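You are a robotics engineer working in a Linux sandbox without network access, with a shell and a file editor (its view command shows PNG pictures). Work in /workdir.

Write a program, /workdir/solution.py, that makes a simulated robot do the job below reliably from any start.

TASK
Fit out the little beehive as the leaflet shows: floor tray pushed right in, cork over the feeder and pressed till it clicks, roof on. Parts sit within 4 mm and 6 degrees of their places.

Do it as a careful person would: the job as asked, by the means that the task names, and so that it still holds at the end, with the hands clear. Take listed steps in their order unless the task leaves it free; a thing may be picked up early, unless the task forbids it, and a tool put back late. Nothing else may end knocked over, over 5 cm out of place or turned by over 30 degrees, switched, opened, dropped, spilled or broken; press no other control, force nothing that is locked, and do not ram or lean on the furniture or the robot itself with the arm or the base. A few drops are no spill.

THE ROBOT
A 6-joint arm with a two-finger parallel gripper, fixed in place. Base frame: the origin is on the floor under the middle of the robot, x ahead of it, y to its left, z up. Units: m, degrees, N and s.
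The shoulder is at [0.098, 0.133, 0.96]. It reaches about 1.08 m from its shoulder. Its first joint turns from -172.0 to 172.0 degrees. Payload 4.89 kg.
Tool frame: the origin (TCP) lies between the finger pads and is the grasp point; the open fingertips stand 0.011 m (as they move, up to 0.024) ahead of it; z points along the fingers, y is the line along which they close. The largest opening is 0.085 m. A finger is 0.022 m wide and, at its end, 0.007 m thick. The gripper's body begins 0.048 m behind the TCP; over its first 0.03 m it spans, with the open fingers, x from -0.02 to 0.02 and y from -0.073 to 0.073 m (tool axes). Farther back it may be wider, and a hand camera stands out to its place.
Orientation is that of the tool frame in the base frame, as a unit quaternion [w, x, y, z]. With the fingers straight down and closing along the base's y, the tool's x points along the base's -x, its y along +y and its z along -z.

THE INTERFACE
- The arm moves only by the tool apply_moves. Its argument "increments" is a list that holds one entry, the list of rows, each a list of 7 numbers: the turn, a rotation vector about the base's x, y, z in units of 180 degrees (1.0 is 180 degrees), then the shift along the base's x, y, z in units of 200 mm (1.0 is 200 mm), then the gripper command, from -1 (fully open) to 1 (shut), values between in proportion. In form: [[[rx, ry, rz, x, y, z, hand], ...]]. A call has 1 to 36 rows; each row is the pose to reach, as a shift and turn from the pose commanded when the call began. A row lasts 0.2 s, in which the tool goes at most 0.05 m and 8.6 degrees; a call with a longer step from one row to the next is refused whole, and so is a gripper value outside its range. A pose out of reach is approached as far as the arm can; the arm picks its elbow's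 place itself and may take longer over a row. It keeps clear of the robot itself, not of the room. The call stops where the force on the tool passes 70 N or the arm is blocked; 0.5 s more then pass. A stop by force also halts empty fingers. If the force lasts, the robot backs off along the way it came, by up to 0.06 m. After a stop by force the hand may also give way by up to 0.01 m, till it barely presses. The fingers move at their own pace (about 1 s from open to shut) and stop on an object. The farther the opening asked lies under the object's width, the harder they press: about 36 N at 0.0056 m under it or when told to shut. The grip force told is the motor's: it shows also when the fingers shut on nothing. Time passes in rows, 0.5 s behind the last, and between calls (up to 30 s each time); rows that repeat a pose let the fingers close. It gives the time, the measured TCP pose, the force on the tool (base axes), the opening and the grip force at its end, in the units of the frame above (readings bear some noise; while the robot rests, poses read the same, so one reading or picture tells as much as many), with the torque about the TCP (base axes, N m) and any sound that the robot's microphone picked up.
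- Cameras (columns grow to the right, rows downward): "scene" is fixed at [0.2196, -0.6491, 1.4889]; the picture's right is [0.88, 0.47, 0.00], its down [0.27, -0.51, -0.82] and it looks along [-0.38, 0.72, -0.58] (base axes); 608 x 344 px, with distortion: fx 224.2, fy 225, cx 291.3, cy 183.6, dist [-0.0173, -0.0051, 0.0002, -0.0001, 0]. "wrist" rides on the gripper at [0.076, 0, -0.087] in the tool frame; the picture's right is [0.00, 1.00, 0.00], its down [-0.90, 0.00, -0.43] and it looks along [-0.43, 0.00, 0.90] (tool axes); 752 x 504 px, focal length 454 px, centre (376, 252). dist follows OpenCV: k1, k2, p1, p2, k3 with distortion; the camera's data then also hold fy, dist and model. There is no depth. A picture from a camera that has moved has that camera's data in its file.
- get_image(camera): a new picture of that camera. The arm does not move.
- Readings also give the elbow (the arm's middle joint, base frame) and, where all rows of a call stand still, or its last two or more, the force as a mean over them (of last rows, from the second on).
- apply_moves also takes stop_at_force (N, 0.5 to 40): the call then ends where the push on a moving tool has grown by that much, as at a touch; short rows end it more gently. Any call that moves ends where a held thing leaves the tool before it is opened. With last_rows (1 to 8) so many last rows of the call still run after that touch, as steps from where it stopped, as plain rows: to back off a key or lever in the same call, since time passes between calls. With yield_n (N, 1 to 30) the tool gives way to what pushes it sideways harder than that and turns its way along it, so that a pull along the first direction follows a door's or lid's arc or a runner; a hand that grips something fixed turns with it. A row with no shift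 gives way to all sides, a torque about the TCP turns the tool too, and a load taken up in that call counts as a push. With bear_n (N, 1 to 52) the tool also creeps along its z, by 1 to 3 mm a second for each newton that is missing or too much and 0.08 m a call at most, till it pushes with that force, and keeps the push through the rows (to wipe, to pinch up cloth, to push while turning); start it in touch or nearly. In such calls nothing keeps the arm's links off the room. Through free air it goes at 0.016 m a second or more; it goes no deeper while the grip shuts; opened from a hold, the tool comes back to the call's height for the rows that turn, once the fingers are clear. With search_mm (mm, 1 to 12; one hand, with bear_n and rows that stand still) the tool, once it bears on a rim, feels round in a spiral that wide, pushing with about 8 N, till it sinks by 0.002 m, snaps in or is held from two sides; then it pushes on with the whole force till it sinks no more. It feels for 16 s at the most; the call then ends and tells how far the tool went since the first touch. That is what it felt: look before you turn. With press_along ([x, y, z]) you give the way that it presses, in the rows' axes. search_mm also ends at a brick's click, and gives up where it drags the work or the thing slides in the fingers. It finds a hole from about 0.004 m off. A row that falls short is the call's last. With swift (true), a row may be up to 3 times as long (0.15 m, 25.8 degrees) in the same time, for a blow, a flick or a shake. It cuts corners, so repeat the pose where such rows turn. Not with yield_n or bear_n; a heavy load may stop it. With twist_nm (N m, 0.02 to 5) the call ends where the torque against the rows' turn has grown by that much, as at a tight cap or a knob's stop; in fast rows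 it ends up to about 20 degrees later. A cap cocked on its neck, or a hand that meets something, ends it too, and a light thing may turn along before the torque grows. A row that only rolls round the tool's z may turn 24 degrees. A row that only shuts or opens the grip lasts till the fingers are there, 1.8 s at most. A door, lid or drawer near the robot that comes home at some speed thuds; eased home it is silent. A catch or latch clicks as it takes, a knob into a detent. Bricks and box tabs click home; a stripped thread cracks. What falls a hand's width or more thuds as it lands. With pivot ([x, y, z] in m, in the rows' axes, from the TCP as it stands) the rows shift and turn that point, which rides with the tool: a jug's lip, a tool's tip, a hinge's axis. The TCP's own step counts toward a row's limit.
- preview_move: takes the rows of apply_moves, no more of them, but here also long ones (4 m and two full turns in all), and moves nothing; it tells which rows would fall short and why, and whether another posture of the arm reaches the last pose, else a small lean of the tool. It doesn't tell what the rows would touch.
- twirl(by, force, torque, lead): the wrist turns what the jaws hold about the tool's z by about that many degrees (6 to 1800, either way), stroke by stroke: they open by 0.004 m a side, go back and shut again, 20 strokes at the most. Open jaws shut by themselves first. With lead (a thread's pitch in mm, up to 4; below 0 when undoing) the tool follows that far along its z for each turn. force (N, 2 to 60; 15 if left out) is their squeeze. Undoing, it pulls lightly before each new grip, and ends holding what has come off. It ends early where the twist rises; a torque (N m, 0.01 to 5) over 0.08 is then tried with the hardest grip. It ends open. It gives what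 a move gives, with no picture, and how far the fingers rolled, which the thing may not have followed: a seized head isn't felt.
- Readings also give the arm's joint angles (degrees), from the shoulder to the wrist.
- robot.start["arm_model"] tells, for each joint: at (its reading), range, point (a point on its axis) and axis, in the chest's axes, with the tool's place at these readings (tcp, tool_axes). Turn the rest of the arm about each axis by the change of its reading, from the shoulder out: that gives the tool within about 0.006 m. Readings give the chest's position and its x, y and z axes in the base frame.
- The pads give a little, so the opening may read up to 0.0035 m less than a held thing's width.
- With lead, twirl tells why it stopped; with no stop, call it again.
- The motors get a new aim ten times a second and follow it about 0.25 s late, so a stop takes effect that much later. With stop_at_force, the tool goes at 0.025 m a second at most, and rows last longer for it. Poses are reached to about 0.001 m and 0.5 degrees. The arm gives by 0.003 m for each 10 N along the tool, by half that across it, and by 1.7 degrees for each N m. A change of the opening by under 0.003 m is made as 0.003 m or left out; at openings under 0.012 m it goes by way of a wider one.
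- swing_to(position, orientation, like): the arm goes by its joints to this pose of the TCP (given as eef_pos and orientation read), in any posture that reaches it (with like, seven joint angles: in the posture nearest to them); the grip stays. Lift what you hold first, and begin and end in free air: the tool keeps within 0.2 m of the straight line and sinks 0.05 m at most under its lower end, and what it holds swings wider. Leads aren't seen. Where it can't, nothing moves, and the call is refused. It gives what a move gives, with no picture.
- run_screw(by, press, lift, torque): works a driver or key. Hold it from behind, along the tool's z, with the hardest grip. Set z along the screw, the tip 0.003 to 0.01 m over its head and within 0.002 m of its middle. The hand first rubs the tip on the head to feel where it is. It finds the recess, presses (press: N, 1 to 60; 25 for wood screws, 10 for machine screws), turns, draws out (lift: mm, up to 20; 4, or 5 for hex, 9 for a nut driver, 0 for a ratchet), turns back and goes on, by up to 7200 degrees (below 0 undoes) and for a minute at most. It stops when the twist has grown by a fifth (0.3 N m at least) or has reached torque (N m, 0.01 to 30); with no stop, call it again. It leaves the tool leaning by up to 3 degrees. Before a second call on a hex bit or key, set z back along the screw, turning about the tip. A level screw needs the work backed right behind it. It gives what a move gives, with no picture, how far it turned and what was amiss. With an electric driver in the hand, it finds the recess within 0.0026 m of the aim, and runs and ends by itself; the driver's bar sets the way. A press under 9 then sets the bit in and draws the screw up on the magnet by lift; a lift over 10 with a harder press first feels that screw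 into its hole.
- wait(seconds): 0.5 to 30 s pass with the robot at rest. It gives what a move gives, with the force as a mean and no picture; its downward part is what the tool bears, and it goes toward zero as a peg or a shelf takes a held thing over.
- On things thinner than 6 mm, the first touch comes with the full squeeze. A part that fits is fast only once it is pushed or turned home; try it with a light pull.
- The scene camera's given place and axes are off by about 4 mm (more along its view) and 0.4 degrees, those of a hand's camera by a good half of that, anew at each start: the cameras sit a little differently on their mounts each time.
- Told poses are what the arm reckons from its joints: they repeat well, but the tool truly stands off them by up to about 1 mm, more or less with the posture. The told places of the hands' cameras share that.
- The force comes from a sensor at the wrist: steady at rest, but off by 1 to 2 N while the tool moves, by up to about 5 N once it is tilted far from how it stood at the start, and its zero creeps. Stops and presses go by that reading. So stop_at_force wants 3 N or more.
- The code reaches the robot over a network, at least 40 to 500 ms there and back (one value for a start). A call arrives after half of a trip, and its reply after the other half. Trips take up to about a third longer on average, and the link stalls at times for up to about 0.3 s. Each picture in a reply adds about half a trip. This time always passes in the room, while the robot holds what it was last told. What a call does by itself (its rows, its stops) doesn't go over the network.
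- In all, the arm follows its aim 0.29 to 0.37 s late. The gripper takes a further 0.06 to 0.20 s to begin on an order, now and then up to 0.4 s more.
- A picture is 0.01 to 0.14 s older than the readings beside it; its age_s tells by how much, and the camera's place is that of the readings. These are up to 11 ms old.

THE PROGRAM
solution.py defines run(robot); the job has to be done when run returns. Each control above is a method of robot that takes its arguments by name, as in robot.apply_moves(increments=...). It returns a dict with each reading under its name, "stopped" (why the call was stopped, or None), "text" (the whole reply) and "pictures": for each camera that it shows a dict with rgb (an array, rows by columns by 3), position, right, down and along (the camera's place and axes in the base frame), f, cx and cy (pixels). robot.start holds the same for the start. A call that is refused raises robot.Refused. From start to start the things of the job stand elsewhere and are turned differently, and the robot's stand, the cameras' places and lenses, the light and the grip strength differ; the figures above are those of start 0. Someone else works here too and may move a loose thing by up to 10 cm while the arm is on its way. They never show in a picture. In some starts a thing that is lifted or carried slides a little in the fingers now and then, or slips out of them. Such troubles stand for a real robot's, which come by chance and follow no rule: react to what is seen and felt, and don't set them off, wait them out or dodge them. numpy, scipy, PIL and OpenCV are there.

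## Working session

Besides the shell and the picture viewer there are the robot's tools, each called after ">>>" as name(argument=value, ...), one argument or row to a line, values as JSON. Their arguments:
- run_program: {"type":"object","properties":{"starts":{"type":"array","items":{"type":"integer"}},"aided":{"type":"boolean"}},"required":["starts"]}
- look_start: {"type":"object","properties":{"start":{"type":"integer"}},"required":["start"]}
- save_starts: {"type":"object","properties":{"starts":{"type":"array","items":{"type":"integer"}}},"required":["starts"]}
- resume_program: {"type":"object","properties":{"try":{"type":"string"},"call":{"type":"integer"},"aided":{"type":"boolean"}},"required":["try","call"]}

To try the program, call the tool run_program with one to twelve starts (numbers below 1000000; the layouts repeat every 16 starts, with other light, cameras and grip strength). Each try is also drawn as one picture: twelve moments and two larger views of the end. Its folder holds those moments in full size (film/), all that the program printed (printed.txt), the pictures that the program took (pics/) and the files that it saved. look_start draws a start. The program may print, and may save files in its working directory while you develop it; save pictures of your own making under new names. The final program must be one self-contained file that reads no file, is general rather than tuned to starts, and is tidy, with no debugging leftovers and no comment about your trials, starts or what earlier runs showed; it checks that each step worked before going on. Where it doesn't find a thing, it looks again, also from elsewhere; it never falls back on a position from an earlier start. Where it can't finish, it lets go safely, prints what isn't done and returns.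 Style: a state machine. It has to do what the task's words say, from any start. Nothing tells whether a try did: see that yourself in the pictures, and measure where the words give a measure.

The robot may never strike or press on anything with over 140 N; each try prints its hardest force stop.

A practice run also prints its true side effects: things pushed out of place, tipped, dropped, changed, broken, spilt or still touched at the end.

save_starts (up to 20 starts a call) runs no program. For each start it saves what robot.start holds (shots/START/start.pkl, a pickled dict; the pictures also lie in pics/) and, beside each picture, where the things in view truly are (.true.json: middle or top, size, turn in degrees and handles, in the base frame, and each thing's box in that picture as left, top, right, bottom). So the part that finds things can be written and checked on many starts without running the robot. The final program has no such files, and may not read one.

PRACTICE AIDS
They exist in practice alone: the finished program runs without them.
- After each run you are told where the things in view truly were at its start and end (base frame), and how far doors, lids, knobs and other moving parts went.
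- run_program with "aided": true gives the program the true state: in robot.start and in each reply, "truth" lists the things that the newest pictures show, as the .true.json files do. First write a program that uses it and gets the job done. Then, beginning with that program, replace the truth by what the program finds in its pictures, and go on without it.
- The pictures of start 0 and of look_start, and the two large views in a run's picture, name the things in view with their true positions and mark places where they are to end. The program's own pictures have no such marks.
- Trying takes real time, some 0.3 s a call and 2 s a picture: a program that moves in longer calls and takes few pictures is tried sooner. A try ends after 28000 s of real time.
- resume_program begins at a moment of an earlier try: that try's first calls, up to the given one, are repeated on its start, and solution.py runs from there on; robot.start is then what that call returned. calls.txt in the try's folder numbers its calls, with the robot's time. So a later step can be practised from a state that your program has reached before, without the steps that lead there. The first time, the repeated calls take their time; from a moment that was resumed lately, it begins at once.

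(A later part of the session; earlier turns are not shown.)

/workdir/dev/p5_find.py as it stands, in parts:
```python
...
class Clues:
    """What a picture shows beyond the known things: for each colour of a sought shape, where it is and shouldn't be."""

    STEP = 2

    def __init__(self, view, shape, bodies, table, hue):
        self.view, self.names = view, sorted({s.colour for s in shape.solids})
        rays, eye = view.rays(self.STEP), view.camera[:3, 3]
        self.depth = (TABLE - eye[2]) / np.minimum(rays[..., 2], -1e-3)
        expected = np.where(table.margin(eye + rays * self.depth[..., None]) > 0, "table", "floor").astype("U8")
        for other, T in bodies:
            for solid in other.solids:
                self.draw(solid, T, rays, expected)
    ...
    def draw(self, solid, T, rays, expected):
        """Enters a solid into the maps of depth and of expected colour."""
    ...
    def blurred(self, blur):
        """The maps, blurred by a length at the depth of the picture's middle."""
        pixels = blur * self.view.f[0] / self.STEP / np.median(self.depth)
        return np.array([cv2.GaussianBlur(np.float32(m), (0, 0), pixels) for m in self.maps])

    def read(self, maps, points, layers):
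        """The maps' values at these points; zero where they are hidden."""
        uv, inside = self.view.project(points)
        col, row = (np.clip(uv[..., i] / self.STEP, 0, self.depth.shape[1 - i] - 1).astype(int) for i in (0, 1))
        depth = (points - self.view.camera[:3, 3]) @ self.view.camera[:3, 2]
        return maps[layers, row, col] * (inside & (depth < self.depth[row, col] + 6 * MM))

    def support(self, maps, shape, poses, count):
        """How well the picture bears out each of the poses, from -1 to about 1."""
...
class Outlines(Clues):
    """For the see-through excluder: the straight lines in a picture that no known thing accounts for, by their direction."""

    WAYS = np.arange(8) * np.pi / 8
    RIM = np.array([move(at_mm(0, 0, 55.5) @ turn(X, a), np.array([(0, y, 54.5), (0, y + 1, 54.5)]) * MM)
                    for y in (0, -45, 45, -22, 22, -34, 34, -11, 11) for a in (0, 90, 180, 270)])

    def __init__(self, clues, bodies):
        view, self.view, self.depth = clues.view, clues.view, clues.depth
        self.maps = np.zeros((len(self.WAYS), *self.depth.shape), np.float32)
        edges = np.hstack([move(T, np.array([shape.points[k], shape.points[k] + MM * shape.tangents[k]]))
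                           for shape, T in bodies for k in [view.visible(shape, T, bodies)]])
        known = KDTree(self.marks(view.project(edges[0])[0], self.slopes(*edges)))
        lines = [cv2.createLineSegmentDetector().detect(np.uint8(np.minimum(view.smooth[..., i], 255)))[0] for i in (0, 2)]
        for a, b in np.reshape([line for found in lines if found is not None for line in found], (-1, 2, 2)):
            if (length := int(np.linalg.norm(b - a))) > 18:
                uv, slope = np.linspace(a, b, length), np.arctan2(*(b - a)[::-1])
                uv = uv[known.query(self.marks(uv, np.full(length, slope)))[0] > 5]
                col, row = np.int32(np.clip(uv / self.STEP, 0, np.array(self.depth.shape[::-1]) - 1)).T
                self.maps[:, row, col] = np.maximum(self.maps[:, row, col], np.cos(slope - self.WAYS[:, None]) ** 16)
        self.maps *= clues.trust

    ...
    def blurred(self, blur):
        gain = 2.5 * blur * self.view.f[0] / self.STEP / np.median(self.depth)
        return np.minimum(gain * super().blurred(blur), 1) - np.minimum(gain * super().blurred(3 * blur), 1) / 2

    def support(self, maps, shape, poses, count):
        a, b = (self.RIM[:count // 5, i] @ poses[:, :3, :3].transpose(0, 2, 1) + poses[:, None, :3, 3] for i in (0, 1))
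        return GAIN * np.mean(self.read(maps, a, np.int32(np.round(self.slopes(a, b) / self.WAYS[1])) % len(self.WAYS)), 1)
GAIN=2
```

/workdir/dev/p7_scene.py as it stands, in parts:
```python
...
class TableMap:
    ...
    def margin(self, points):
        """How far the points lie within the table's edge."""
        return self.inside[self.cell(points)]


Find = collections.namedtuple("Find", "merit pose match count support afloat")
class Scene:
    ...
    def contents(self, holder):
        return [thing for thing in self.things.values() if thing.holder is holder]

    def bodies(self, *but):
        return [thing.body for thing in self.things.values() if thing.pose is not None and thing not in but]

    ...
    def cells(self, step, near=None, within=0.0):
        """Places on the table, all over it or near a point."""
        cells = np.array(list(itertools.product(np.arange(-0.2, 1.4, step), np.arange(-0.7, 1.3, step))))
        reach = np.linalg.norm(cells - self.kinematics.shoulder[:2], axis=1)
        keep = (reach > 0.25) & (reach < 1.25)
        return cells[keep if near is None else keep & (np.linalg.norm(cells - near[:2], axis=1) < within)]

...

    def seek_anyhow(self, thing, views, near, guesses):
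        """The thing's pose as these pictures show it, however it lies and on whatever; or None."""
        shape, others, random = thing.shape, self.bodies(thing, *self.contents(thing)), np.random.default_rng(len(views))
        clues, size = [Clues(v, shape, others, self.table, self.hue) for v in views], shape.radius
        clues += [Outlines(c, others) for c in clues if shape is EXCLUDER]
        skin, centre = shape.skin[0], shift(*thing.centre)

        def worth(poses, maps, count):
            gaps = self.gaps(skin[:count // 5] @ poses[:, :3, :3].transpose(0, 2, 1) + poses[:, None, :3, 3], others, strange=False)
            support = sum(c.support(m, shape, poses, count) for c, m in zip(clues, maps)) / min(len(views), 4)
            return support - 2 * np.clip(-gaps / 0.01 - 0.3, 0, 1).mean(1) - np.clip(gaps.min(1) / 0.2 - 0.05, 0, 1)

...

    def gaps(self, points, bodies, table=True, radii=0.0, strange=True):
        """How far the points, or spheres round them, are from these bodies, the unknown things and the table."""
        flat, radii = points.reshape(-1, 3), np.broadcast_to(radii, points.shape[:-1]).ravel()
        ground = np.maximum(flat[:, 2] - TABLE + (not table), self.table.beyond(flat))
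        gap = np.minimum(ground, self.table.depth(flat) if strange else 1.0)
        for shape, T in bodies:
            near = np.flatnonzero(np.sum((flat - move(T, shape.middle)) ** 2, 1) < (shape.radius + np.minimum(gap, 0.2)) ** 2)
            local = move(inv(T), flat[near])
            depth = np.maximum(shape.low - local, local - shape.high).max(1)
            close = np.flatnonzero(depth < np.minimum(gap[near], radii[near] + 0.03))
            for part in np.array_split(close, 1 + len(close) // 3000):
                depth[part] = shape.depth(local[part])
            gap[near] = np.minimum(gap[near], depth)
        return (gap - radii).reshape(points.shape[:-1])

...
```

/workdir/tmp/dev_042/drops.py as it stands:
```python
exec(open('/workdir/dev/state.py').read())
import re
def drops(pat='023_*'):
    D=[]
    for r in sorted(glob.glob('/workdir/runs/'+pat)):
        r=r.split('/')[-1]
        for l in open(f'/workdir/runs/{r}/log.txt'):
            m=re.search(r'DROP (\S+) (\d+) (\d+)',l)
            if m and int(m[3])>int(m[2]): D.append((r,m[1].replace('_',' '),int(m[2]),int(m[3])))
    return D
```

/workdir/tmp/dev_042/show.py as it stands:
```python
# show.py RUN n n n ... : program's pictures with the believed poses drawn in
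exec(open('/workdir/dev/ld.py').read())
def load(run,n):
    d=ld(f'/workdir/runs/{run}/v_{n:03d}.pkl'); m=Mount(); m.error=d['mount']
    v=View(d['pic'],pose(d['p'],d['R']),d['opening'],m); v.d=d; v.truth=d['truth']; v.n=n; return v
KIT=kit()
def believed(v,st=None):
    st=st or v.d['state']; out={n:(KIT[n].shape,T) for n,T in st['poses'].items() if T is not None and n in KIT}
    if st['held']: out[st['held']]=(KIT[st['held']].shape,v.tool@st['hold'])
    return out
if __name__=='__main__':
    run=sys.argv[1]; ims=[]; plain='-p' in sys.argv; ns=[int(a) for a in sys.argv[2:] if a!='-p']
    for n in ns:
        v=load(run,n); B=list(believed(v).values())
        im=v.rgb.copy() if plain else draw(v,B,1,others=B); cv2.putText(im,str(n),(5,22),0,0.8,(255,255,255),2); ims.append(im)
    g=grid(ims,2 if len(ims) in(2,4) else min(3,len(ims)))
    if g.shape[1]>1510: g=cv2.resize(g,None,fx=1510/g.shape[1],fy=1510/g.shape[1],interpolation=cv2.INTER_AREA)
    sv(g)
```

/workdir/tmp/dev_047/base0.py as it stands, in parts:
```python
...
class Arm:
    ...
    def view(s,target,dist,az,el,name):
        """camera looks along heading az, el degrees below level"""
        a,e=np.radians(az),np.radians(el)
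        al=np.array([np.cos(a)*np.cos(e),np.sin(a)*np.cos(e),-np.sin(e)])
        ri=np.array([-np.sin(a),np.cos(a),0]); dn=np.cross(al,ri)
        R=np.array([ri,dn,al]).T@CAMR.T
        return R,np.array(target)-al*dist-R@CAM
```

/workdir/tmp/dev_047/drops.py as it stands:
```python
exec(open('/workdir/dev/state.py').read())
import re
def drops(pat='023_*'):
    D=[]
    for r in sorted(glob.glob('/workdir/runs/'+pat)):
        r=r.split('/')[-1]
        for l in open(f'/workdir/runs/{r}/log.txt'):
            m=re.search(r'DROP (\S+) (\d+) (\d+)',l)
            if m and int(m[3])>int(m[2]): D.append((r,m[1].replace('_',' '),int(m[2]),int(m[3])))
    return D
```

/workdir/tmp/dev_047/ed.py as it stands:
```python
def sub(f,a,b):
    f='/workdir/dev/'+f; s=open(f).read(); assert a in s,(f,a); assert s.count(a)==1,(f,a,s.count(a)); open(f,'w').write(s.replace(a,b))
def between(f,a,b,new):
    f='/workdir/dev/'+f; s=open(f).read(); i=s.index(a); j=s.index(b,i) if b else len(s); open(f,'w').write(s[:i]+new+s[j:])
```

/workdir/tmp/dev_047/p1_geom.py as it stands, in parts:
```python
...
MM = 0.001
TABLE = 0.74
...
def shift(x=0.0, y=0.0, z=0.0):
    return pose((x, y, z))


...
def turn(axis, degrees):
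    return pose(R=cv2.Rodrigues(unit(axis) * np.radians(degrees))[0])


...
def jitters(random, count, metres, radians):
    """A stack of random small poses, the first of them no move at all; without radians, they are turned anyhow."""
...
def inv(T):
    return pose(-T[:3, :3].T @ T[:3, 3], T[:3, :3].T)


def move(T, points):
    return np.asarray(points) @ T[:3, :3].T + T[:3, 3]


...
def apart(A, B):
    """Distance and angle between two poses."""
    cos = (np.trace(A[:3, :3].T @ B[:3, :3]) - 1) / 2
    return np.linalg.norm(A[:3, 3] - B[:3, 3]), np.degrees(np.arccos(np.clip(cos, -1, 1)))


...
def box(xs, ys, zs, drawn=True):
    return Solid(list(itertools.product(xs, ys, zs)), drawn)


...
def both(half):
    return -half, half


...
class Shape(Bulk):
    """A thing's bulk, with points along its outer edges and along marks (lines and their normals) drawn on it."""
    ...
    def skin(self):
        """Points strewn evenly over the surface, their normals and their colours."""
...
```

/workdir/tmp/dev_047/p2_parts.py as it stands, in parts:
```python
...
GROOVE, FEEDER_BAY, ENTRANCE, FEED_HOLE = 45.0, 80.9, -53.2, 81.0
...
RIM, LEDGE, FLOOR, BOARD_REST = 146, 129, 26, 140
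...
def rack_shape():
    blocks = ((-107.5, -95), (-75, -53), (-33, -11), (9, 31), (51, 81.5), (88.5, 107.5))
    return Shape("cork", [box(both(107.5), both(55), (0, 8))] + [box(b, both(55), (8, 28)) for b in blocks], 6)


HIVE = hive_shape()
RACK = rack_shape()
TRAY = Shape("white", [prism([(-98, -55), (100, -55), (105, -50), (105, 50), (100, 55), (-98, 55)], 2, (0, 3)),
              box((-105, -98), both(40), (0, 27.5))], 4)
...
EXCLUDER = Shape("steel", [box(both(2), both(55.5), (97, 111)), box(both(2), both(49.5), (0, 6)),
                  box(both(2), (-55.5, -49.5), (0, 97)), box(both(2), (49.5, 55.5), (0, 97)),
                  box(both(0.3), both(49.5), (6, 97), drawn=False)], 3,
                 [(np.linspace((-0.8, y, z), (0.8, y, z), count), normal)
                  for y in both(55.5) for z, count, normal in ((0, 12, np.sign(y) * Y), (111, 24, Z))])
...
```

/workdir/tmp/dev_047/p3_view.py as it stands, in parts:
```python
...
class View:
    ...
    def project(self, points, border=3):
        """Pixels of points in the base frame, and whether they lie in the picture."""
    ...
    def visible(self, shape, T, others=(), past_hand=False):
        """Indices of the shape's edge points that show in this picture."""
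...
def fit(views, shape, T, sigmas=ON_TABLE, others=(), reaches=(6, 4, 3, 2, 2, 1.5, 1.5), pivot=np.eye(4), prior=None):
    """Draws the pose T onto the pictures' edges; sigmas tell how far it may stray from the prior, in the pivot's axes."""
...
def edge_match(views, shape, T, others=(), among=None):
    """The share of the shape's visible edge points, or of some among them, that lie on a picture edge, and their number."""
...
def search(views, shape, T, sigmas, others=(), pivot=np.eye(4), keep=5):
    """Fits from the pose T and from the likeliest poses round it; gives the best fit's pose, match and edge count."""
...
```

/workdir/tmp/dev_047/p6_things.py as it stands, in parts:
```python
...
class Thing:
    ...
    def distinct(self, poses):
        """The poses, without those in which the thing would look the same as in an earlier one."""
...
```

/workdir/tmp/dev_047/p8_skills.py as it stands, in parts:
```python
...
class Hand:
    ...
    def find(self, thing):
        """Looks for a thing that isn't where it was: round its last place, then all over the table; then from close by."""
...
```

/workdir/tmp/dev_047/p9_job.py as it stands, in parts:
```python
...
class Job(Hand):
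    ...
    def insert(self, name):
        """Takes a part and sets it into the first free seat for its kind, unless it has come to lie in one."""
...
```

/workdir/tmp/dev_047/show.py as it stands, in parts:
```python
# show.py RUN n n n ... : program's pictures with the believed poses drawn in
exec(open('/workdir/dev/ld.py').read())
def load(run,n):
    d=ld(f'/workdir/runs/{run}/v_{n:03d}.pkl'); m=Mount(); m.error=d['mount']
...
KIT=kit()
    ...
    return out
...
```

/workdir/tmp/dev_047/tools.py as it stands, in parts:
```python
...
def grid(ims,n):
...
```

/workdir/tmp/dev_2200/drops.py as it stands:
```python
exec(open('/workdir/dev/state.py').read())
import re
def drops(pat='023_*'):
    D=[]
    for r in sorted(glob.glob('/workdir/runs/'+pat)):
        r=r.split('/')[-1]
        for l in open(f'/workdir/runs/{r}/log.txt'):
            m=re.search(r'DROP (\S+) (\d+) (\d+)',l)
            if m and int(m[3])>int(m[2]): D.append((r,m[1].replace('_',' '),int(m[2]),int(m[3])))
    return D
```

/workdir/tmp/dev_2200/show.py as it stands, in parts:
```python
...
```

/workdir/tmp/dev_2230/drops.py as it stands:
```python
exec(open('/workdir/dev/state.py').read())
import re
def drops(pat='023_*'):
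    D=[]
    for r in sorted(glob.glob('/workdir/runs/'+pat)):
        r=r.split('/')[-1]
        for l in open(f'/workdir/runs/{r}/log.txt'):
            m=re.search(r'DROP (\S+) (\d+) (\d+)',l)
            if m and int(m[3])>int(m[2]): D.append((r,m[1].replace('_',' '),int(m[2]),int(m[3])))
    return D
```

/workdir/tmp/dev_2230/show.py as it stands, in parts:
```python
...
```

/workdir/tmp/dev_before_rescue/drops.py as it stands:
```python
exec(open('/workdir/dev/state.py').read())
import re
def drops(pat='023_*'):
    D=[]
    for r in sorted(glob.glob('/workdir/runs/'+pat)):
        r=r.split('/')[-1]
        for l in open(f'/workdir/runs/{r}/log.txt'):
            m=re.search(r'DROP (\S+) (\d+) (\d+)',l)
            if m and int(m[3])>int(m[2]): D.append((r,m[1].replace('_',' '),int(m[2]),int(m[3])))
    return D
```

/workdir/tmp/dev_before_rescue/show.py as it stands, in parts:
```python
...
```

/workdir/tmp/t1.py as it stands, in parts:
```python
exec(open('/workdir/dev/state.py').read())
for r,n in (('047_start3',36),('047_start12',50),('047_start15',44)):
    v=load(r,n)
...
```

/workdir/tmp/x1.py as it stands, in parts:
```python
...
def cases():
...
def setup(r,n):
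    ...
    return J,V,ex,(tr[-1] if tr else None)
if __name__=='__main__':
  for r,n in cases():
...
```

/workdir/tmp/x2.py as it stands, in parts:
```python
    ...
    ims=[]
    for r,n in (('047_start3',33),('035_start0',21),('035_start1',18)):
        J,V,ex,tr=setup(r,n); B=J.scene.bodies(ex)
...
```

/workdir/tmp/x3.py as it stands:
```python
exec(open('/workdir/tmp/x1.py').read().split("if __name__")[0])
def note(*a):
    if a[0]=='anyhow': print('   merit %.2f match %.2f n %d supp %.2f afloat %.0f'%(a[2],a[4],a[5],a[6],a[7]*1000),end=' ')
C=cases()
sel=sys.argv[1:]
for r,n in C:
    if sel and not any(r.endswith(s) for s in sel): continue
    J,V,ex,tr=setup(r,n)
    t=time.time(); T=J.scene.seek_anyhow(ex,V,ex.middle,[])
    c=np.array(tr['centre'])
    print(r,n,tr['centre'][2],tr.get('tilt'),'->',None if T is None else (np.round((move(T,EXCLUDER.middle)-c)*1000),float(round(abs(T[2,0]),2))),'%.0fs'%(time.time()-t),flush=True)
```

```bash
cd /workdir && cat > tmp/x4.py <<'E'
exec(open('/workdir/tmp/x1.py').read().split("if __name__")[0])
TR={}
for r,n in cases():
    if not any(r.endswith(s) for s in ('035_start0','035_start1','047_start12','047_start15','047_start3')): continue
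    J,V,ex,tr=setup(r,n); B=J.scene.bodies(ex); c=np.array(tr['centre']); best=(0,)
    C=shift(*EXCLUDER.middle)
    for dy in (-12,0,12):
      for a in np.arange(0,360,20):
        T=shift(*c)@turn(np.array([np.cos(np.radians(a)),np.sin(np.radians(a)),0]),tr['tilt'])@turn(Z,tr['yaw']+dy)@inv(C)
        T=fit(V,EXCLUDER,T,(2,2,2,8,8,8),B,(10,8,6,4,3,3,2,2,1.5),C); m,k=edge_match(V,EXCLUDER,T,B)
        if m*k**0.3>best[0]: best=(m*k**0.3,T,m,k)
    T=best[1]; TR[r]=T
    cl=[Clues(v,EXCLUDER,B,J.scene.table,J.scene.hue) for v in V]; ol=[Outlines(c_,B) for c_ in cl]
    print(r,'match %.2f n %d'%best[2:],np.round((move(T,EXCLUDER.middle)-c)*1000),'gap',J.scene.gaps(move(T,EXCLUDER.skin[0][:200]),B,strange=False).min())
    for b in (0.008,0.003,0.001):
        print('   ',b,'col',[round(float(x.support(x.blurred(b),EXCLUDER,T[None],250)[0]),2) for x in cl],'line',[round(float(x.support(x.blurred(b),EXCLUDER,T[None],250)[0]),2) for x in ol])
    spots=np.vstack([np.insert(J.scene.cells(0.02,ex.middle,0.25),2,TABLE+h,axis=1) for h in np.arange(0.01,0.26,0.02)])
    for nm,cc in (('col',cl),('line',ol),('both',cl+ol)):
        votes=sum(np.sqrt(np.maximum(x.read(x.blurred(0.02).max(0)[None]+0.2,spots,0),0)) for x in cc); d=[]
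        for _ in range(8):
            s=spots[votes.argmax()]; votes[np.linalg.norm(spots-s,axis=1)<0.055]=0; d.append(int(np.linalg.norm(s-c)*1000))
        print('   votes',nm,d)
pickle.dump(TR,open('tmp/tr.pkl','wb'))
E
timeout 560 python3 tmp/x4.py
```

```text
035_start0 match 0.46 n 424 [-1.  1.  1.] gap -0.0264898174548156
    0.008 col [0.05, -0.04, 0.1, 0.03] line [-0.03, -0.03, 0.11, 0.02]
    0.003 col [0.05, -0.04, 0.1, 0.04] line [-0.0, -0.0, 0.13, 0.02]
    0.001 col [0.05, -0.04, 0.09, 0.05] line [0.0, 0.0, 0.0, 0.01]
   votes col [8, 63, 294, 262, 253, 296, 261, 278]
   votes line [8, 62, 124, 201, 183, 204, 192, 151]
   votes both [8, 63, 122, 248, 183, 261, 294, 247]
035_start1 match 0.61 n 1167 [ 1.  1. -1.] gap 0.0010765552056757888
    0.008 col [-0.15, -0.2, -0.18, -0.02] line [0.93, 0.69, 1.01, 0.99]
    0.003 col [-0.13, -0.19, -0.17, 0.01] line [0.78, 0.58, 0.9, 0.56]
    0.001 col [-0.12, -0.18, -0.16, 0.02] line [-0.05, -0.03, -0.03, 0.03]
   votes col [184, 192, 272, 293, 305, 186, 265, 289]
   votes line [87, 145, 59, 140, 44, 108, 95, 142]
   votes both [178, 176, 198, 290, 248, 259, 244, 289]
047_start12 match 0.56 n 1018 [0. 1. 0.] gap -0.003408269372163958
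    0.008 col [-0.16, -0.04, -0.17, -0.1] line [0.92, 0.96, 0.69, 0.54]
    0.003 col [-0.11, 0.01, -0.11, -0.08] line [0.86, 0.81, 0.39, 0.45]
    0.001 col [-0.09, 0.04, -0.09, -0.07] line [0.52, 0.12, 0.07, 0.28]
   votes col [281, 251, 270, 226, 234, 254, 244, 251]
   votes line [73, 121, 29, 33, 105, 79, 215, 225]
   votes both [251, 24, 263, 258, 247, 45, 302, 287]
047_start15 match 0.60 n 1035 [-1.  2.  0.] gap -0.003867461868238359
    0.008 col [-0.14, -0.0, -0.17, -0.08] line [0.88, 0.38, 0.76, 1.23]
    0.003 col [-0.09, 0.03, -0.14, -0.07] line [0.42, 0.24, 0.41, 0.96]
    0.001 col [-0.08, 0.04, -0.15, -0.06] line [0.17, -0.01, 0.08, 0.13]
   votes col [193, 196, 181, 210, 206, 180, 244, 165]
   votes line [45, 200, 75, 16, 84, 66, 156, 129]
   votes both [193, 188, 199, 203, 179, 144, 220, 240]
047_start3 match 0.67 n 951 [ 1. -0. -0.] gap -0.0009203029336573298
    0.008 col [-0.11, -0.0, -0.23, -0.21] line [1.09, 0.29, 0.67, 0.87]
    0.003 col [-0.07, 0.03, -0.2, -0.17] line [0.96, 0.14, 0.62, 0.82]
    0.001 col [-0.07, 0.04, -0.18, -0.15] line [0.37, -0.02, 0.33, 0.25]
   votes col [228, 204, 190, 264, 211, 214, 194, 255]
   votes line [62, 139, 41, 157, 252, 256, 183, 101]
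   votes both [214, 252, 177, 209, 241, 253, 277, 200]
```

```bash
cd /workdir && cat > tmp/e.py <<'E'
import sys; sys.path.insert(0,'dev'); from ed import *
sub('p5_find.py','''        gain = 2.5 * blur * self.view.f[0] / self.STEP / np.median(self.depth)
''','''        blur = np.hypot(blur, 3 * MM)
        gain = 2.5 * blur * self.view.f[0] / self.STEP / np.median(self.depth)
''')
between('p7_scene.py','    def seek_anyhow(','    def gaps(','''    def worth(self, thing, poses, evidence, count):
        """How well (clues, maps) pairs bear out these poses, less for reaching into other things and for floating."""
        points = thing.shape.skin[0][:count // 5] @ poses[:, :3, :3].transpose(0, 2, 1) + poses[:, None, :3, 3]
        gaps = self.gaps(points, self.bodies(thing, *self.contents(thing)), strange=False)
        support = sum(c.support(maps, thing.shape, poses, count) for c, maps in evidence) / min(len(evidence), 4)
        return support - 2 * np.clip(-gaps / 0.01 - 0.3, 0, 1).mean(1) - np.clip(gaps.min(1) / 0.2 - 0.05, 0, 1)

    def hunt(self, thing, clues, near):
        """The poses that the clues bear out best: of random ones at the likeliest spots, bettered in ever finer steps."""
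        size, centre, random = thing.shape.radius, shift(*thing.centre), np.random.default_rng(len(clues))
        cells = self.cells(size / 4, near, 0.25)
        cells = cells[self.table.margin(cells) > 0]
        spots = np.vstack([np.insert(cells, 2, TABLE + h, axis=1) for h in np.arange(0.01, 0.26, size / 4)])
        votes = sum(np.sqrt(np.maximum(c.read(c.blurred(size / 4).max(0)[None] + 0.2, spots, 0), 0)) for c in clues)
        starts, evidence = [], [(c, c.blurred(size / 10)) for c in clues]
        for _ in range(8):
            spot = spots[votes.argmax()]
            votes[np.linalg.norm(spots - spot, axis=1) < 0.7 * size] = 0
            poses = shift(*spot) @ jitters(random, 2500, size / 3, None) @ inv(centre)
            starts += list(poses[np.argsort(-self.worth(thing, poses, evidence, 100))[:10]])
        poses = np.array(starts)
        for keep, scale in zip(np.geomspace(80, 12, 14), np.geomspace(0.3, 0.025, 14)):
            tries = poses[:, None] @ centre @ jitters(random, 60, size * scale / 2, scale) @ inv(centre)
            evidence = [(c, c.blurred(size * scale / 3)) for c in clues]
            batches = np.array_split(tries, 1 + len(tries) // 12)
            scores = np.concatenate([self.worth(thing, some.reshape(-1, 4, 4), evidence, 250) for some in batches]).reshape(len(poses), -1)
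            poses = np.array(thing.distinct(tries[np.arange(len(poses)), scores.argmax(1)][np.argsort(-scores.max(1))])[:int(keep)])
        return poses

    def seek_anyhow(self, thing, views, near, guesses):
        """The thing's pose as these pictures show it, however it lies and on whatever; or None."""
        shape, centre, others = thing.shape, shift(*thing.centre), self.bodies(thing, *self.contents(thing))
        kinds = [[Clues(view, shape, others, self.table, self.hue) for view in views]]
        kinds += [[Outlines(c, others) for c in kinds[0]]] if shape is EXCLUDER else []
        evidences = [[(c, c.blurred(shape.radius / 120)) for c in clues] for clues in kinds]

        def fitted(T, keep):
            T = fit(views, shape, T, (6, 6, 6, 8, 8, 8), others, (10, 8, 6, 4, 3, 3, 2, 2, 1.5), centre)
            T, match, count = search(views, shape, T, (3, 3, 3, 3, 3, 3), others, centre, keep)
            afloat = self.gaps(move(T, np.vstack([shape.skin[0], shape.points])), others, strange=False).min()
            support = max(self.worth(thing, T[None], evidence, 800)[0] for evidence in evidences)
            return Find(match * count / (count + 40) + support / 2 - np.clip(afloat / 0.03 - 0.08, 0, 0.2), T, match, count, support, afloat)

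        def proof(find, most):
            match, count = edge_match(views, shape, find.pose, others, thing.telltales)
            return ((find.match - 0.1) * find.count / most + (match - 0.2) * count / (count + 30) / 2 + find.support / 3
                    - np.clip(-find.afloat / 0.03 - 0.12, 0, 0.3) - np.clip(find.afloat / 0.03 - 0.08, 0, 0.2))

        starts = [T for clues in kinds for T in self.hunt(thing, clues, near)] + [T for T in guesses if T is not None]
        found = sorted((fitted(T, 0) for T in starts), key=lambda f: -f.merit)
        found += [fitted(T, 4) for T in thing.distinct(f.pose @ flip for f in found[:2] for flip in thing.flips)]
        best = max(found, key=lambda f: f.merit)
        note("anyhow", thing, *best)
        if best.merit < 0.5:
            return None
        rivals = [f for f in found if f.merit > 0.6 * best.merit and apart(f.pose @ centre, best.pose @ centre)[0] < shape.radius / 3]
        note("proof", *max(rivals, key=lambda f: proof(f, max(r.count for r in rivals) + 1)))
        return max(rivals, key=lambda f: proof(f, max(r.count for r in rivals) + 1)).pose

''')
E
cat dev/ed.py; python3 tmp/e.py; grep -n "def gaps" dev/p7_scene.py; timeout 560 python3 tmp/x3.py
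```

```text
def sub(f,a,b):
    f='/workdir/dev/'+f; s=open(f).read(); assert a in s,(f,a); assert s.count(a)==1,(f,a,s.count(a)); open(f,'w').write(s.replace(a,b))
def between(f,a,b,new):
    f='/workdir/dev/'+f; s=open(f).read(); i=s.index(a); j=s.index(b,i) if b else len(s); open(f,'w').write(s[:i]+new+s[j:])
195:    def gaps(self, points, bodies, table=True, radii=0.0, strange=True):
   merit 0.66 match 0.34 n 372 supp 0.71 afloat -2 035_start0 21 0.768 90 -> (array([-2.,  1.,  1.]), 1.0) 16s
   merit 0.95 match 0.61 n 1167 supp 0.71 afloat -0 035_start1 18 0.903 42 -> (array([ 1.,  1., -1.]), 0.01) 16s
   merit 1.49 match 0.84 n 567 supp 1.43 afloat -1 035_start2 21 0.742 90 -> (array([ 1., -1., -0.]), 1.0) 17s
   merit 1.43 match 0.69 n 758 supp 1.55 afloat -0 035_start3 18 0.742 90 -> (array([ 1., -0., -0.]), 1.0) 16s
   merit 1.30 match 0.63 n 860 supp 1.40 afloat -1 035_start4 21 0.744 90 -> (array([0., 1., 1.]), 1.0) 17s
   merit 1.45 match 0.70 n 703 supp 1.58 afloat -2 035_start5 18 0.742 90 -> (array([ 1., -0.,  1.]), 1.0) 17s
   merit 1.31 match 0.60 n 826 supp 1.46 afloat -1 035_start6 21 0.742 90 -> (array([0., 1., 2.]), 1.0) 17s
   merit 0.97 match 0.47 n 554 supp 1.07 afloat -2 035_start7 21 0.742 90 -> (array([ 1., -0.,  3.]), 1.0) 15s
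   merit 1.20 match 0.66 n 852 supp 1.15 afloat -0 039_start133 40 0.888 90 -> (array([0., 0., 1.]), 1.0) 16s
   merit 1.02 match 0.64 n 966 supp 0.81 afloat -1 040_start139 48 0.777 51 -> (array([-1.,  1., -1.]), 0.78) 15s
   merit 1.09 match 0.57 n 667 supp 1.12 afloat -4 047_start0 41 0.742 90 -> (array([-0.,  2.,  2.]), 1.0) 15s
   merit 1.31 match 0.72 n 727 supp 1.25 afloat -1 047_start1 38 0.781 79 -> (array([ 1.,  1., -0.]), 0.98) 15s
   merit 1.01 match 0.62 n 1177 supp 0.83 afloat 0 047_start10 47 0.902 45 -> (array([-0.,  0., -0.]), 0.0) 17s
   merit 1.16 match 0.64 n 823 supp 1.11 afloat -2 047_start11 52 0.777 70 -> (array([-0., -0., -0.]), 0.94) 16s
   merit 0.97 match 0.67 n 1021 supp 0.65 afloat -3 047_start12 47 0.812 39 -> (array([0., 1., 1.]), 0.32) 16s
   merit 1.28 match 0.63 n 855 supp 1.36 afloat -1 047_start13 36 0.742 90 -> (array([ 1., -1.,  1.]), 1.0) 17s
   merit 0.84 match 0.60 n 1038 supp 0.53 afloat -4 047_start15 41 0.821 20 -> (array([-1.,  2.,  0.]), 0.32) 17s
   merit 0.57 match 0.71 n 192 supp -0.02 afloat -3 047_start2 36 0.055 180 -> (array([341., 678., 767.]), 0.04) 20s
   merit 0.76 match 0.53 n 681 supp 0.51 afloat -4 047_start3 33 0.822 16 -> (array([-15.,  14.,  -1.]), 0.1) 21s
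   merit 1.25 match 0.73 n 1096 supp 1.07 afloat -1 047_start4 41 0.817 37 -> (array([ 0.,  2., -1.]), 0.6) 20s
   merit 0.98 match 0.42 n 896 supp 1.16 afloat 1 047_start7 44 0.767 107 -> (array([1., 0., 2.]), 0.94) 18s
   merit 1.07 match 0.59 n 900 supp 1.01 afloat -2 047_start9 44 0.776 90 -> (array([-2., -1.,  0.]), 0.77) 18s
```

```bash
cd /workdir && cat > tmp/e.py <<'E'
import sys; sys.path.insert(0,'dev'); from ed import *
sub('p7_scene.py','''            poses = shift(*spot) @ jitters(random, 2500, size / 3, None) @ inv(centre)
            starts += list(poses[np.argsort(-self.worth(thing, poses, evidence, 100))[:10]])''','''            for _ in range(clues[0].ROUNDS):
                poses = shift(*spot) @ jitters(random, 2500, size / 3, None) @ inv(centre)
                starts += list(poses[np.argsort(-self.worth(thing, poses, evidence, 100))[:10]])''')
sub('p5_find.py','''    STEP = 2
''','''    STEP, ROUNDS = 2, 1
''')
sub('p5_find.py','''    WAYS = np.arange(8) * np.pi / 8
''','''    ROUNDS, WAYS = 3, np.arange(8) * np.pi / 8
''')
sub('p5_find.py','''return GAIN * np.mean''','''return 2 * np.mean''')
sub('p5_find.py','''GAIN=2
''','')
sub('p7_scene.py','''        if best.merit < 0.5:
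''','''        if best.merit < (0.62 if shape is EXCLUDER else 0.5):
''')
E
python3 tmp/e.py; timeout 560 python3 tmp/x3.py 035_start0 035_start1 047_start12 047_start15 047_start3 047_start2 047_start10
```

```text
   merit 0.77 match 0.41 n 925 supp 0.76 afloat -3 035_start0 21 0.768 90 -> (array([ 66., 148.,  62.]), 0.01) 26s
   merit 0.95 match 0.61 n 1167 supp 0.71 afloat -0 035_start1 18 0.903 42 -> (array([ 1.,  1., -1.]), 0.01) 23s
   merit 1.01 match 0.62 n 1177 supp 0.83 afloat 0 047_start10 47 0.902 45 -> (array([-0.,  0., -0.]), 0.0) 26s
   merit 0.97 match 0.67 n 1021 supp 0.65 afloat -3 047_start12 47 0.812 39 -> (array([0., 1., 1.]), 0.32) 24s
   merit 0.83 match 0.60 n 1030 supp 0.51 afloat -4 047_start15 41 0.821 20 -> (array([-1.,  2.,  0.]), 0.32) 25s
   merit 0.52 match 0.35 n 551 supp 0.38 afloat -4 047_start2 36 0.055 180 -> None 23s
   merit 0.96 match 0.67 n 953 supp 0.63 afloat -1 047_start3 33 0.822 16 -> (array([ 1., -0., -0.]), 0.28) 24s
```

```bash
cd /workdir && cat > tmp/x5.py <<'E'
exec(open('/workdir/tmp/x1.py').read().split("if __name__")[0])
RAILS = Shape("wood", [box((GROOVE + 2.7 * s, GROOVE + 7 * s), (50 * t, 56 * t), (FLOOR, LEDGE)) for s in (-1, 1) for t in (-1, 1)]+[box(both(109), both(55), (FLOOR, FLOOR + 1))])
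ims=[]
for r,n in (('047_start3',33),('047_start12',47)):
    J,V,ex,tr=setup(r,n); H=J.hive.pose
    for v in (V[0],V[3],V[2]):
        im=draw(v,[(RAILS,H)],3,others=[(HIVE,H)]); u=v.project(move(H,(0.03,0,0.07)))[0]*3
        x,y=np.clip(u.astype(int)-280,0,np.array(im.shape[1::-1])-560); ims.append(im[y:y+560,x:x+560])
sv(grid(ims,3))
E
python3 tmp/x5.py
```

```text
(no output)
```

View /workdir/tmp/o.png

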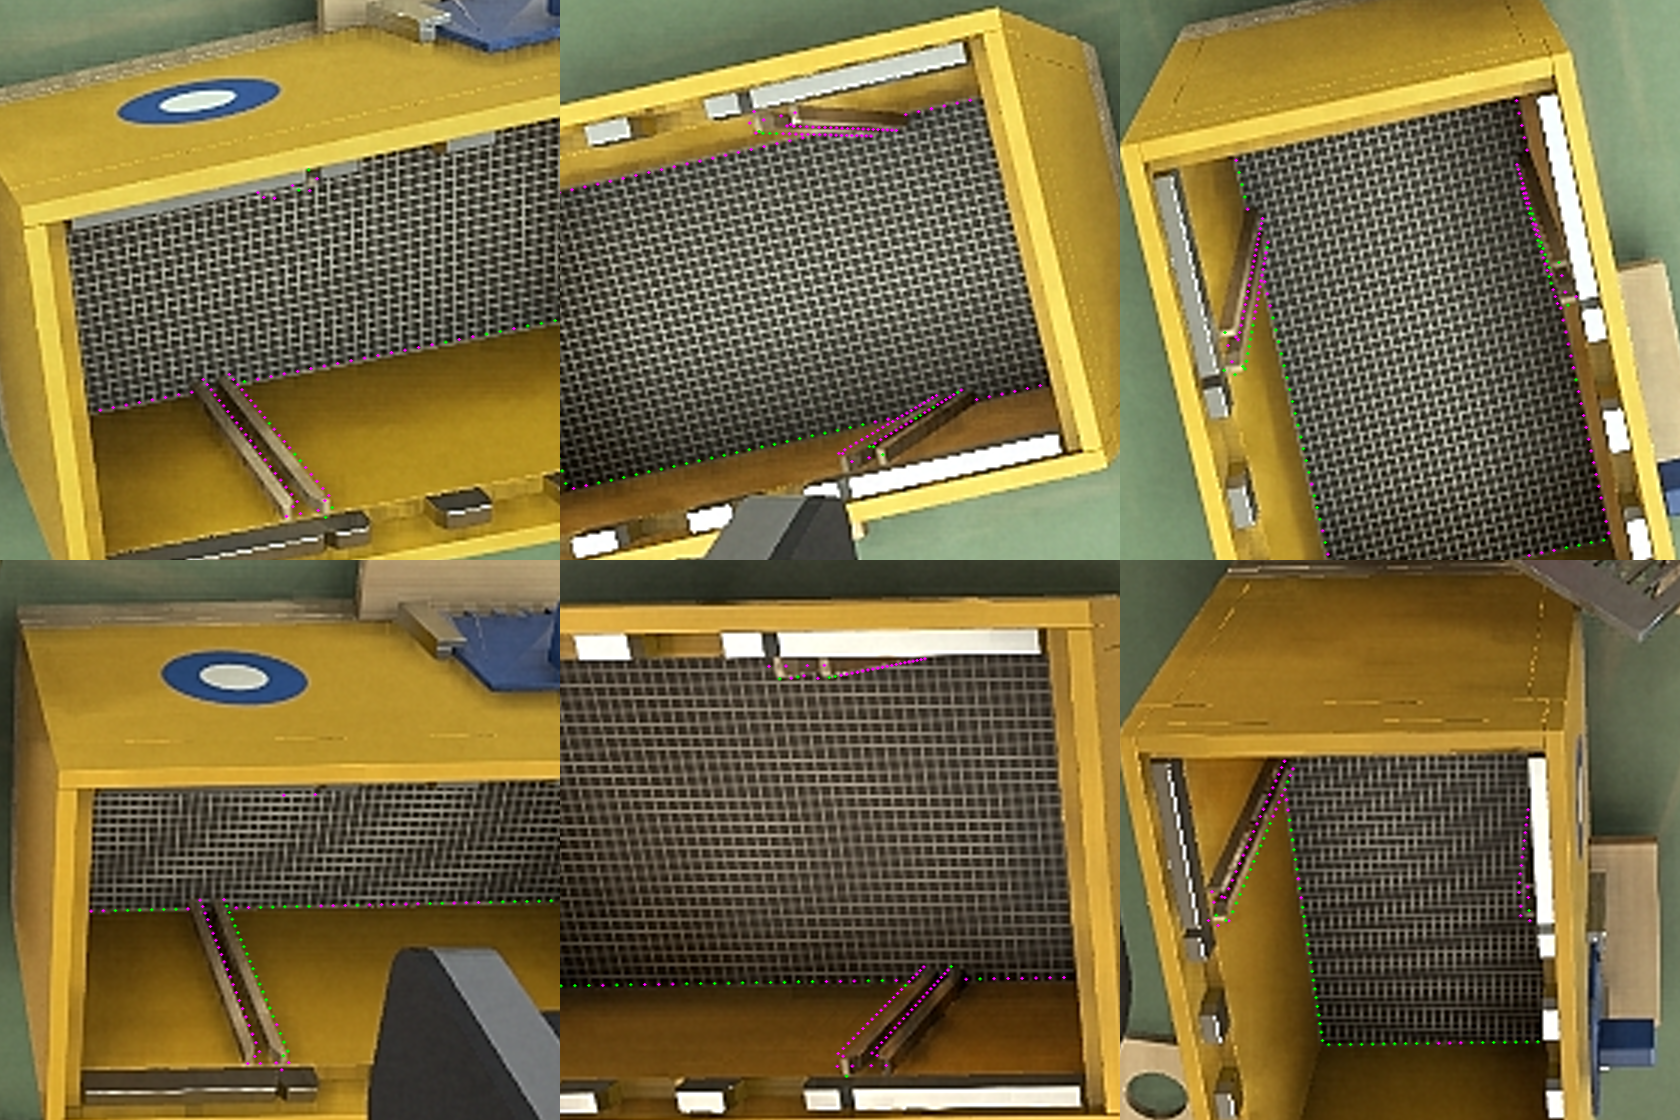

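```bash
cd /workdir && cat > tmp/e.py <<'E'
import sys; sys.path.insert(0,'dev'); from ed import *
sub('p2_parts.py','''RACK = rack_shape()
''','''LINING = Shape("wood", [box((GROOVE + 2.7 * s, GROOVE + 6.5 * s), (50 * t, 56 * t), (FLOOR, LEDGE)) for s in (-1, 1) for t in (-1, 1)]
               + [box(both(109), both(55), (FLOOR, FLOOR + 1))])
RACK = rack_shape()
''')
sub('p5_find.py','''        edges = np.hstack([move(T, np.array([shape.points[k], shape.points[k] + MM * shape.tangents[k]]))
                           for shape, T in bodies for k in [view.visible(shape, T, bodies)]])''','''        linings = [(LINING, T) for shape, T in bodies if shape is HIVE]
        edges = np.hstack([move(T, np.array([shape.points[k], shape.points[k] + MM * shape.tangents[k]]))
                           for shape, T in bodies + linings for k in [view.visible(shape, T, bodies)]])''')
E
python3 tmp/e.py; timeout 560 python3 tmp/x3.py 035_start0 035_start1 047_start12 047_start15 047_start3 047_start2 047_start10 047_start7 035_start7 047_start0
```

```text
   merit 0.58 match 0.36 n 975 supp 0.47 afloat -3 035_start0 21 0.768 90 -> None 23s
   merit 0.95 match 0.61 n 1167 supp 0.71 afloat -0 035_start1 18 0.903 42 -> (array([ 1.,  1., -1.]), 0.01) 20s
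   merit 0.97 match 0.47 n 554 supp 1.07 afloat -2 035_start7 21 0.742 90 -> (array([ 1., -0.,  3.]), 1.0) 19s
   merit 1.09 match 0.57 n 667 supp 1.12 afloat -4 047_start0 41 0.742 90 -> (array([-0.,  2.,  2.]), 1.0) 22s
   merit 0.96 match 0.62 n 1177 supp 0.72 afloat 0 047_start10 47 0.902 45 -> (array([-0.,  0., -0.]), 0.0) 23s
   merit 0.97 match 0.67 n 1021 supp 0.65 afloat -3 047_start12 47 0.812 39 -> (array([0., 1., 1.]), 0.32) 23s
   merit 0.83 match 0.60 n 1030 supp 0.51 afloat -4 047_start15 41 0.821 20 -> (array([-1.,  2.,  0.]), 0.32) 21s
   merit 0.43 match 0.28 n 829 supp 0.34 afloat -3 047_start2 36 0.055 180 -> None 21s
   merit 0.96 match 0.67 n 953 supp 0.63 afloat -1 047_start3 33 0.822 16 -> (array([ 1., -0., -0.]), 0.28) 21s
   merit 0.98 match 0.42 n 896 supp 1.16 afloat 1 047_start7 44 0.767 107 -> (array([1., 0., 2.]), 0.94) 21s
```

```bash
cd /workdir && cat dev/dry.py tmp/b3.py; for s in 1 11; do echo "=== $s"; sed -n '/DROP/,$p' runs/047_start$s/log.txt | cut -c1-170 | grep -v "refit\|anyhow\|proof" | head -32; done
```

```text
# kinematic dry run of the rescue planner (no physics, no vision)
exec(open('/workdir/dev/plain.py').read())
LOG=[]; T0=[time.time()]
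def note(*a):
    if a[0] in('drag','clear','lay','grasp'): LOG.append('%s:%s'%(a[0],a[1].name[:4])+('(%.0f,%.0f)'%(np.linalg.norm(a[2])*1000,a[3]) if a[0]=='drag' else '(%.1f)'%a[3] if a[0]=='grasp' else ''))
def dry(s):
    J=quick(s); A=J.arm
    def follow(way,**o): A.aim=A.tool=way[-1]
    A.follow=follow; A.run=follow; A.settle=lambda *a,**k:None
    def open_to(o): A.opening=o
    A.open_to=open_to; J.check_hold=lambda:None; J.check_load=lambda:None; J.look=lambda:J.view
    def verify(t,v): J.scene.place(t,t.pose); return True
    J.verify=verify; J.sweep=lambda st:J.V[4:]
    def views_of(*a): A.aim=A.tool=J.V[-3].tool; A.opening=WIDEST; return []
    J.views_of=views_of
    def close_on(thing,grasp,back):
        A.aim=A.tool=thing.pose@grasp.entry; A.opening=grasp.width
        J.held,J.grasp=thing,grasp; J.hold=J.taken=inv(grasp.pose); J.origin,J.source=thing.pose,thing.holder; thing.holder=None
    J.close_on=close_on
    def feel(T,*a):
        if J.held is not None: T=shift(z=TABLE-move(T@J.hold,J.held.shape.corners)[:,2].min())@T
        A.aim=A.tool=T; return True
    J.feel=feel
    def shut(thing,grasp): J.held,J.grasp=thing,grasp; A.opening=grasp.width; return True
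    J.shut=shut
    return J
def prepare(J,upto):
    if not J.suits(J.hive.pose,0.004): J.scene.place(J.hive,J.place_for_hive())
    J.tray.holder,J.tray.seat=J.hive,TRAY_HOME
    for n in FITTINGS:
        if n==upto: break
        J.things[n].holder,J.things[n].seat=J.hive,FITTINGS[n].seat
    J.scene.place(J.hive,J.hive.pose)
def usable_for(J,name):
    thing,f=J.things[name],FITTINGS[name]
    return lambda g:any(J.fits(thing,g,f.stations(f.seat@T),J.hive.pose) for T in thing.turns)
def plan_view(J,extra=()):
    im=np.full((900,900,3),255,np.uint8); px=lambda p:(int(450-(p[1]-0.15)*650),int(880-(p[0]+0.02)*650))
    c=J.scene.cells(0.01)
    for p in c[J.scene.table.margin(c)>0]: cv2.circle(im,px(p),3,(200,230,200),-1)
    for p in c[J.scene.table.depth(np.c_[c,np.full(len(c),TABLE+0.003)])<0.004]: cv2.circle(im,px(p),3,(100,100,100),-1)
    for t in J.things.values():
        if t.pose is not None: cv2.polylines(im,[cv2.convexHull(np.int32([px(p) for p in move(t.pose,t.shape.corners)]))],True,(0,0,255) if t.shape is EXCLUDER else (0,0,0),2)
    for p in extra: cv2.circle(im,px(p),3,(255,0,0),-1)
    return im
exec(open('/workdir/dev/dry.py').read())
search=lambda v,s,T,*a,**k:(T,1,100)
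for s in map(int,sys.argv[1:]):
    J=dry(s); prepare(J,'excluder'); E=J.things['excluder']; base={n:(t.pose,t.holder) for n,t in J.things.items()}
    rng=np.random.default_rng(s); a,b=E.middle,J.hive.middle
    for k in range(3):
        for n,(P,h) in base.items(): J.things[n].pose,J.things[n].holder=P,h
        J.held=None; J.scene.table.edge=None; J.views_of(); E.holder=None
        while True:
            p=a+(b-a)*rng.uniform(-0.2,0.9)+rng.normal(size=3)*0.09; T=planar(p[0],p[1],rng.uniform(0,360))@at_mm(-55.5,0,2)@turn(Y,90)
            if J.scene.gaps(move(T,EXCLUDER.cage),J.scene.bodies(E),table=False).min()>0.001 and J.scene.table.margin(p)>0.04: break
        E.pose=T; LOG.clear(); t=time.time(); im=plan_view(J)
        try: J.take(E,usable_for(J,'excluder')); r='OK'
        except Trouble as e: r='FAIL '+str(e); cv2.imwrite(f'tmp/f_{s}_{k}.png',np.hstack([im,plan_view(J)]))
        print(s,k,r,' '.join(LOG),'%.0fs'%(time.time()-t),flush=True)
=== 1
#122 v37 t315 DROP excluder 38 42 [858.1 57.2 877.2|-0.0 0.0 -52.0]
#122 v37 t315 TROUBLE the excluder slipped out of the fingers
#123 v37 t318 STATE put the excluder in
#139 v44 t382 found excluder [813.5 74.6 769.2|-32.3 73.7 38.9]
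#155 v52 t438 lane [[0.412 0.282]
 [0.46  0.335]
 [0.505 0.38 ]
 [0.565 0.425]
 [0.625 0.47 ]
 [0.7   0.44 ]
 [0.745 0.41 ]
 [0.79  0.365]
 [0.835 0.32 ]
 [0.88  0.26 ]
 [0.88  0.2  ]]
#155 v52 t438 clear roof 0.08951
#155 v52 t438 clear crown board 0.08689
#155 v52 t438 grasp crown board [0.0 0.0 31.7|100.0 -149.7 -0.0] 0 [ 0.   -0.    0.09]
#159 v53 t455 settle 0 [0.228 0.317 0.271]
#160 v54 t455 near 0.8193 180
#162 v54 t460 grip crown board 0.0219 25.9 [-0.86 -0.7   1.41]
#162 v54 t460 draw out [0.0 0.0 25.0|0.0 0.0 0.0]
#164 v55 t462 hold crown board 0.8122 106 [0.3 -0.4 0.2|0.0 0.0 0.0]
#164 v55 t462 lay crown board [490.0 710.0 740.0|0.0 0.0 0.0] [490.0 710.0 740.0|0.0 0.0 0.0]
#181 v61 t508 lane [[0.412 0.282]
 [0.475 0.335]
 [0.52  0.38 ]
 [0.565 0.425]
 [0.61  0.47 ]
 [0.67  0.485]
 [0.715 0.44 ]
 [0.76  0.395]
=== 11
#163 v51 t455 DROP excluder 52 56 [820.2 11.8 830.8|-0.2 0.1 41.9]
#163 v51 t455 TROUBLE the excluder slipped out of the fingers
#164 v51 t459 STATE put the excluder in
#179 v58 t507 found excluder [785.8 -78.6 757.0|-26.0 66.3 40.3]
#195 v66 t559 lane [[ 0.766 -0.284]
 [ 0.805 -0.295]
 [ 0.88  -0.31 ]
 [ 0.925 -0.265]
 [ 0.97  -0.205]
 [ 0.955 -0.145]
 [ 0.91  -0.085]
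 [ 0.85  -0.04 ]]
#195 v66 t559 clear cork 0.001891
#195 v66 t559 grasp cork [0.0 0.0 25.6|178.5 23.5 -0.0] 0 [0.   0.   0.09]
#199 v67 t574 settle 0 [0.122 0.026 0.163]
#200 v68 t574 near 0.8852 52
#202 v68 t579 grip cork 0.0396 27.5 [0.02 0.53 0.17]
#202 v68 t579 draw out [0.0 0.0 25.0|0.0 0.0 0.0]
#204 v69 t582 hold cork 0.7004 31 [-0.0 0.2 0.1|-0.1 0.0 -0.0]
#204 v69 t582 slid cork 0.8385 31 [-0.4 0.2 0.9|-0.4 0.2 -0.0]
#204 v69 t582 lay cork [580.0 50.0 740.0|0.0 0.0 180.0] [580.0 50.0 740.0|0.0 0.0 180.0]
#221 v75 t624 lane [[ 0.766 -0.284]
 [ 0.805 -0.295]
 [ 0.88  -0.31 ]
 [ 0.925 -0.265]
 [ 0.97  -0.205]
 [ 0.955 -0.145]
 [ 0.91  -0.085]
 [ 0.85  -0.04 ]]
#221 v75 t624 TROUBLE the excluder can't be taken
#222 v75 t633 STATE put the excluder in
#226 v77 t642 lane [[ 0.766 -0.284]
```

```bash
cd /workdir; python3 dev/show.py 047_start1 38 39 42 43 -p && cp tmp/o.png tmp/o1.png && python3 dev/show.py 047_start11 52 53 56 57 -p && cp tmp/o.png tmp/o2.png; python3 -c "
import cv2,numpy as np
a=cv2.imread('tmp/o1.png');b=cv2.imread('tmp/o2.png');h=a.shape[0]//2
cv2.imwrite('tmp/o.png',np.vstack([np.hstack([a[:h,:752],a[h:,:752]]),np.hstack([b[:h,:752],b[h:,:752]])]))"
```

```text
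(no output)
```

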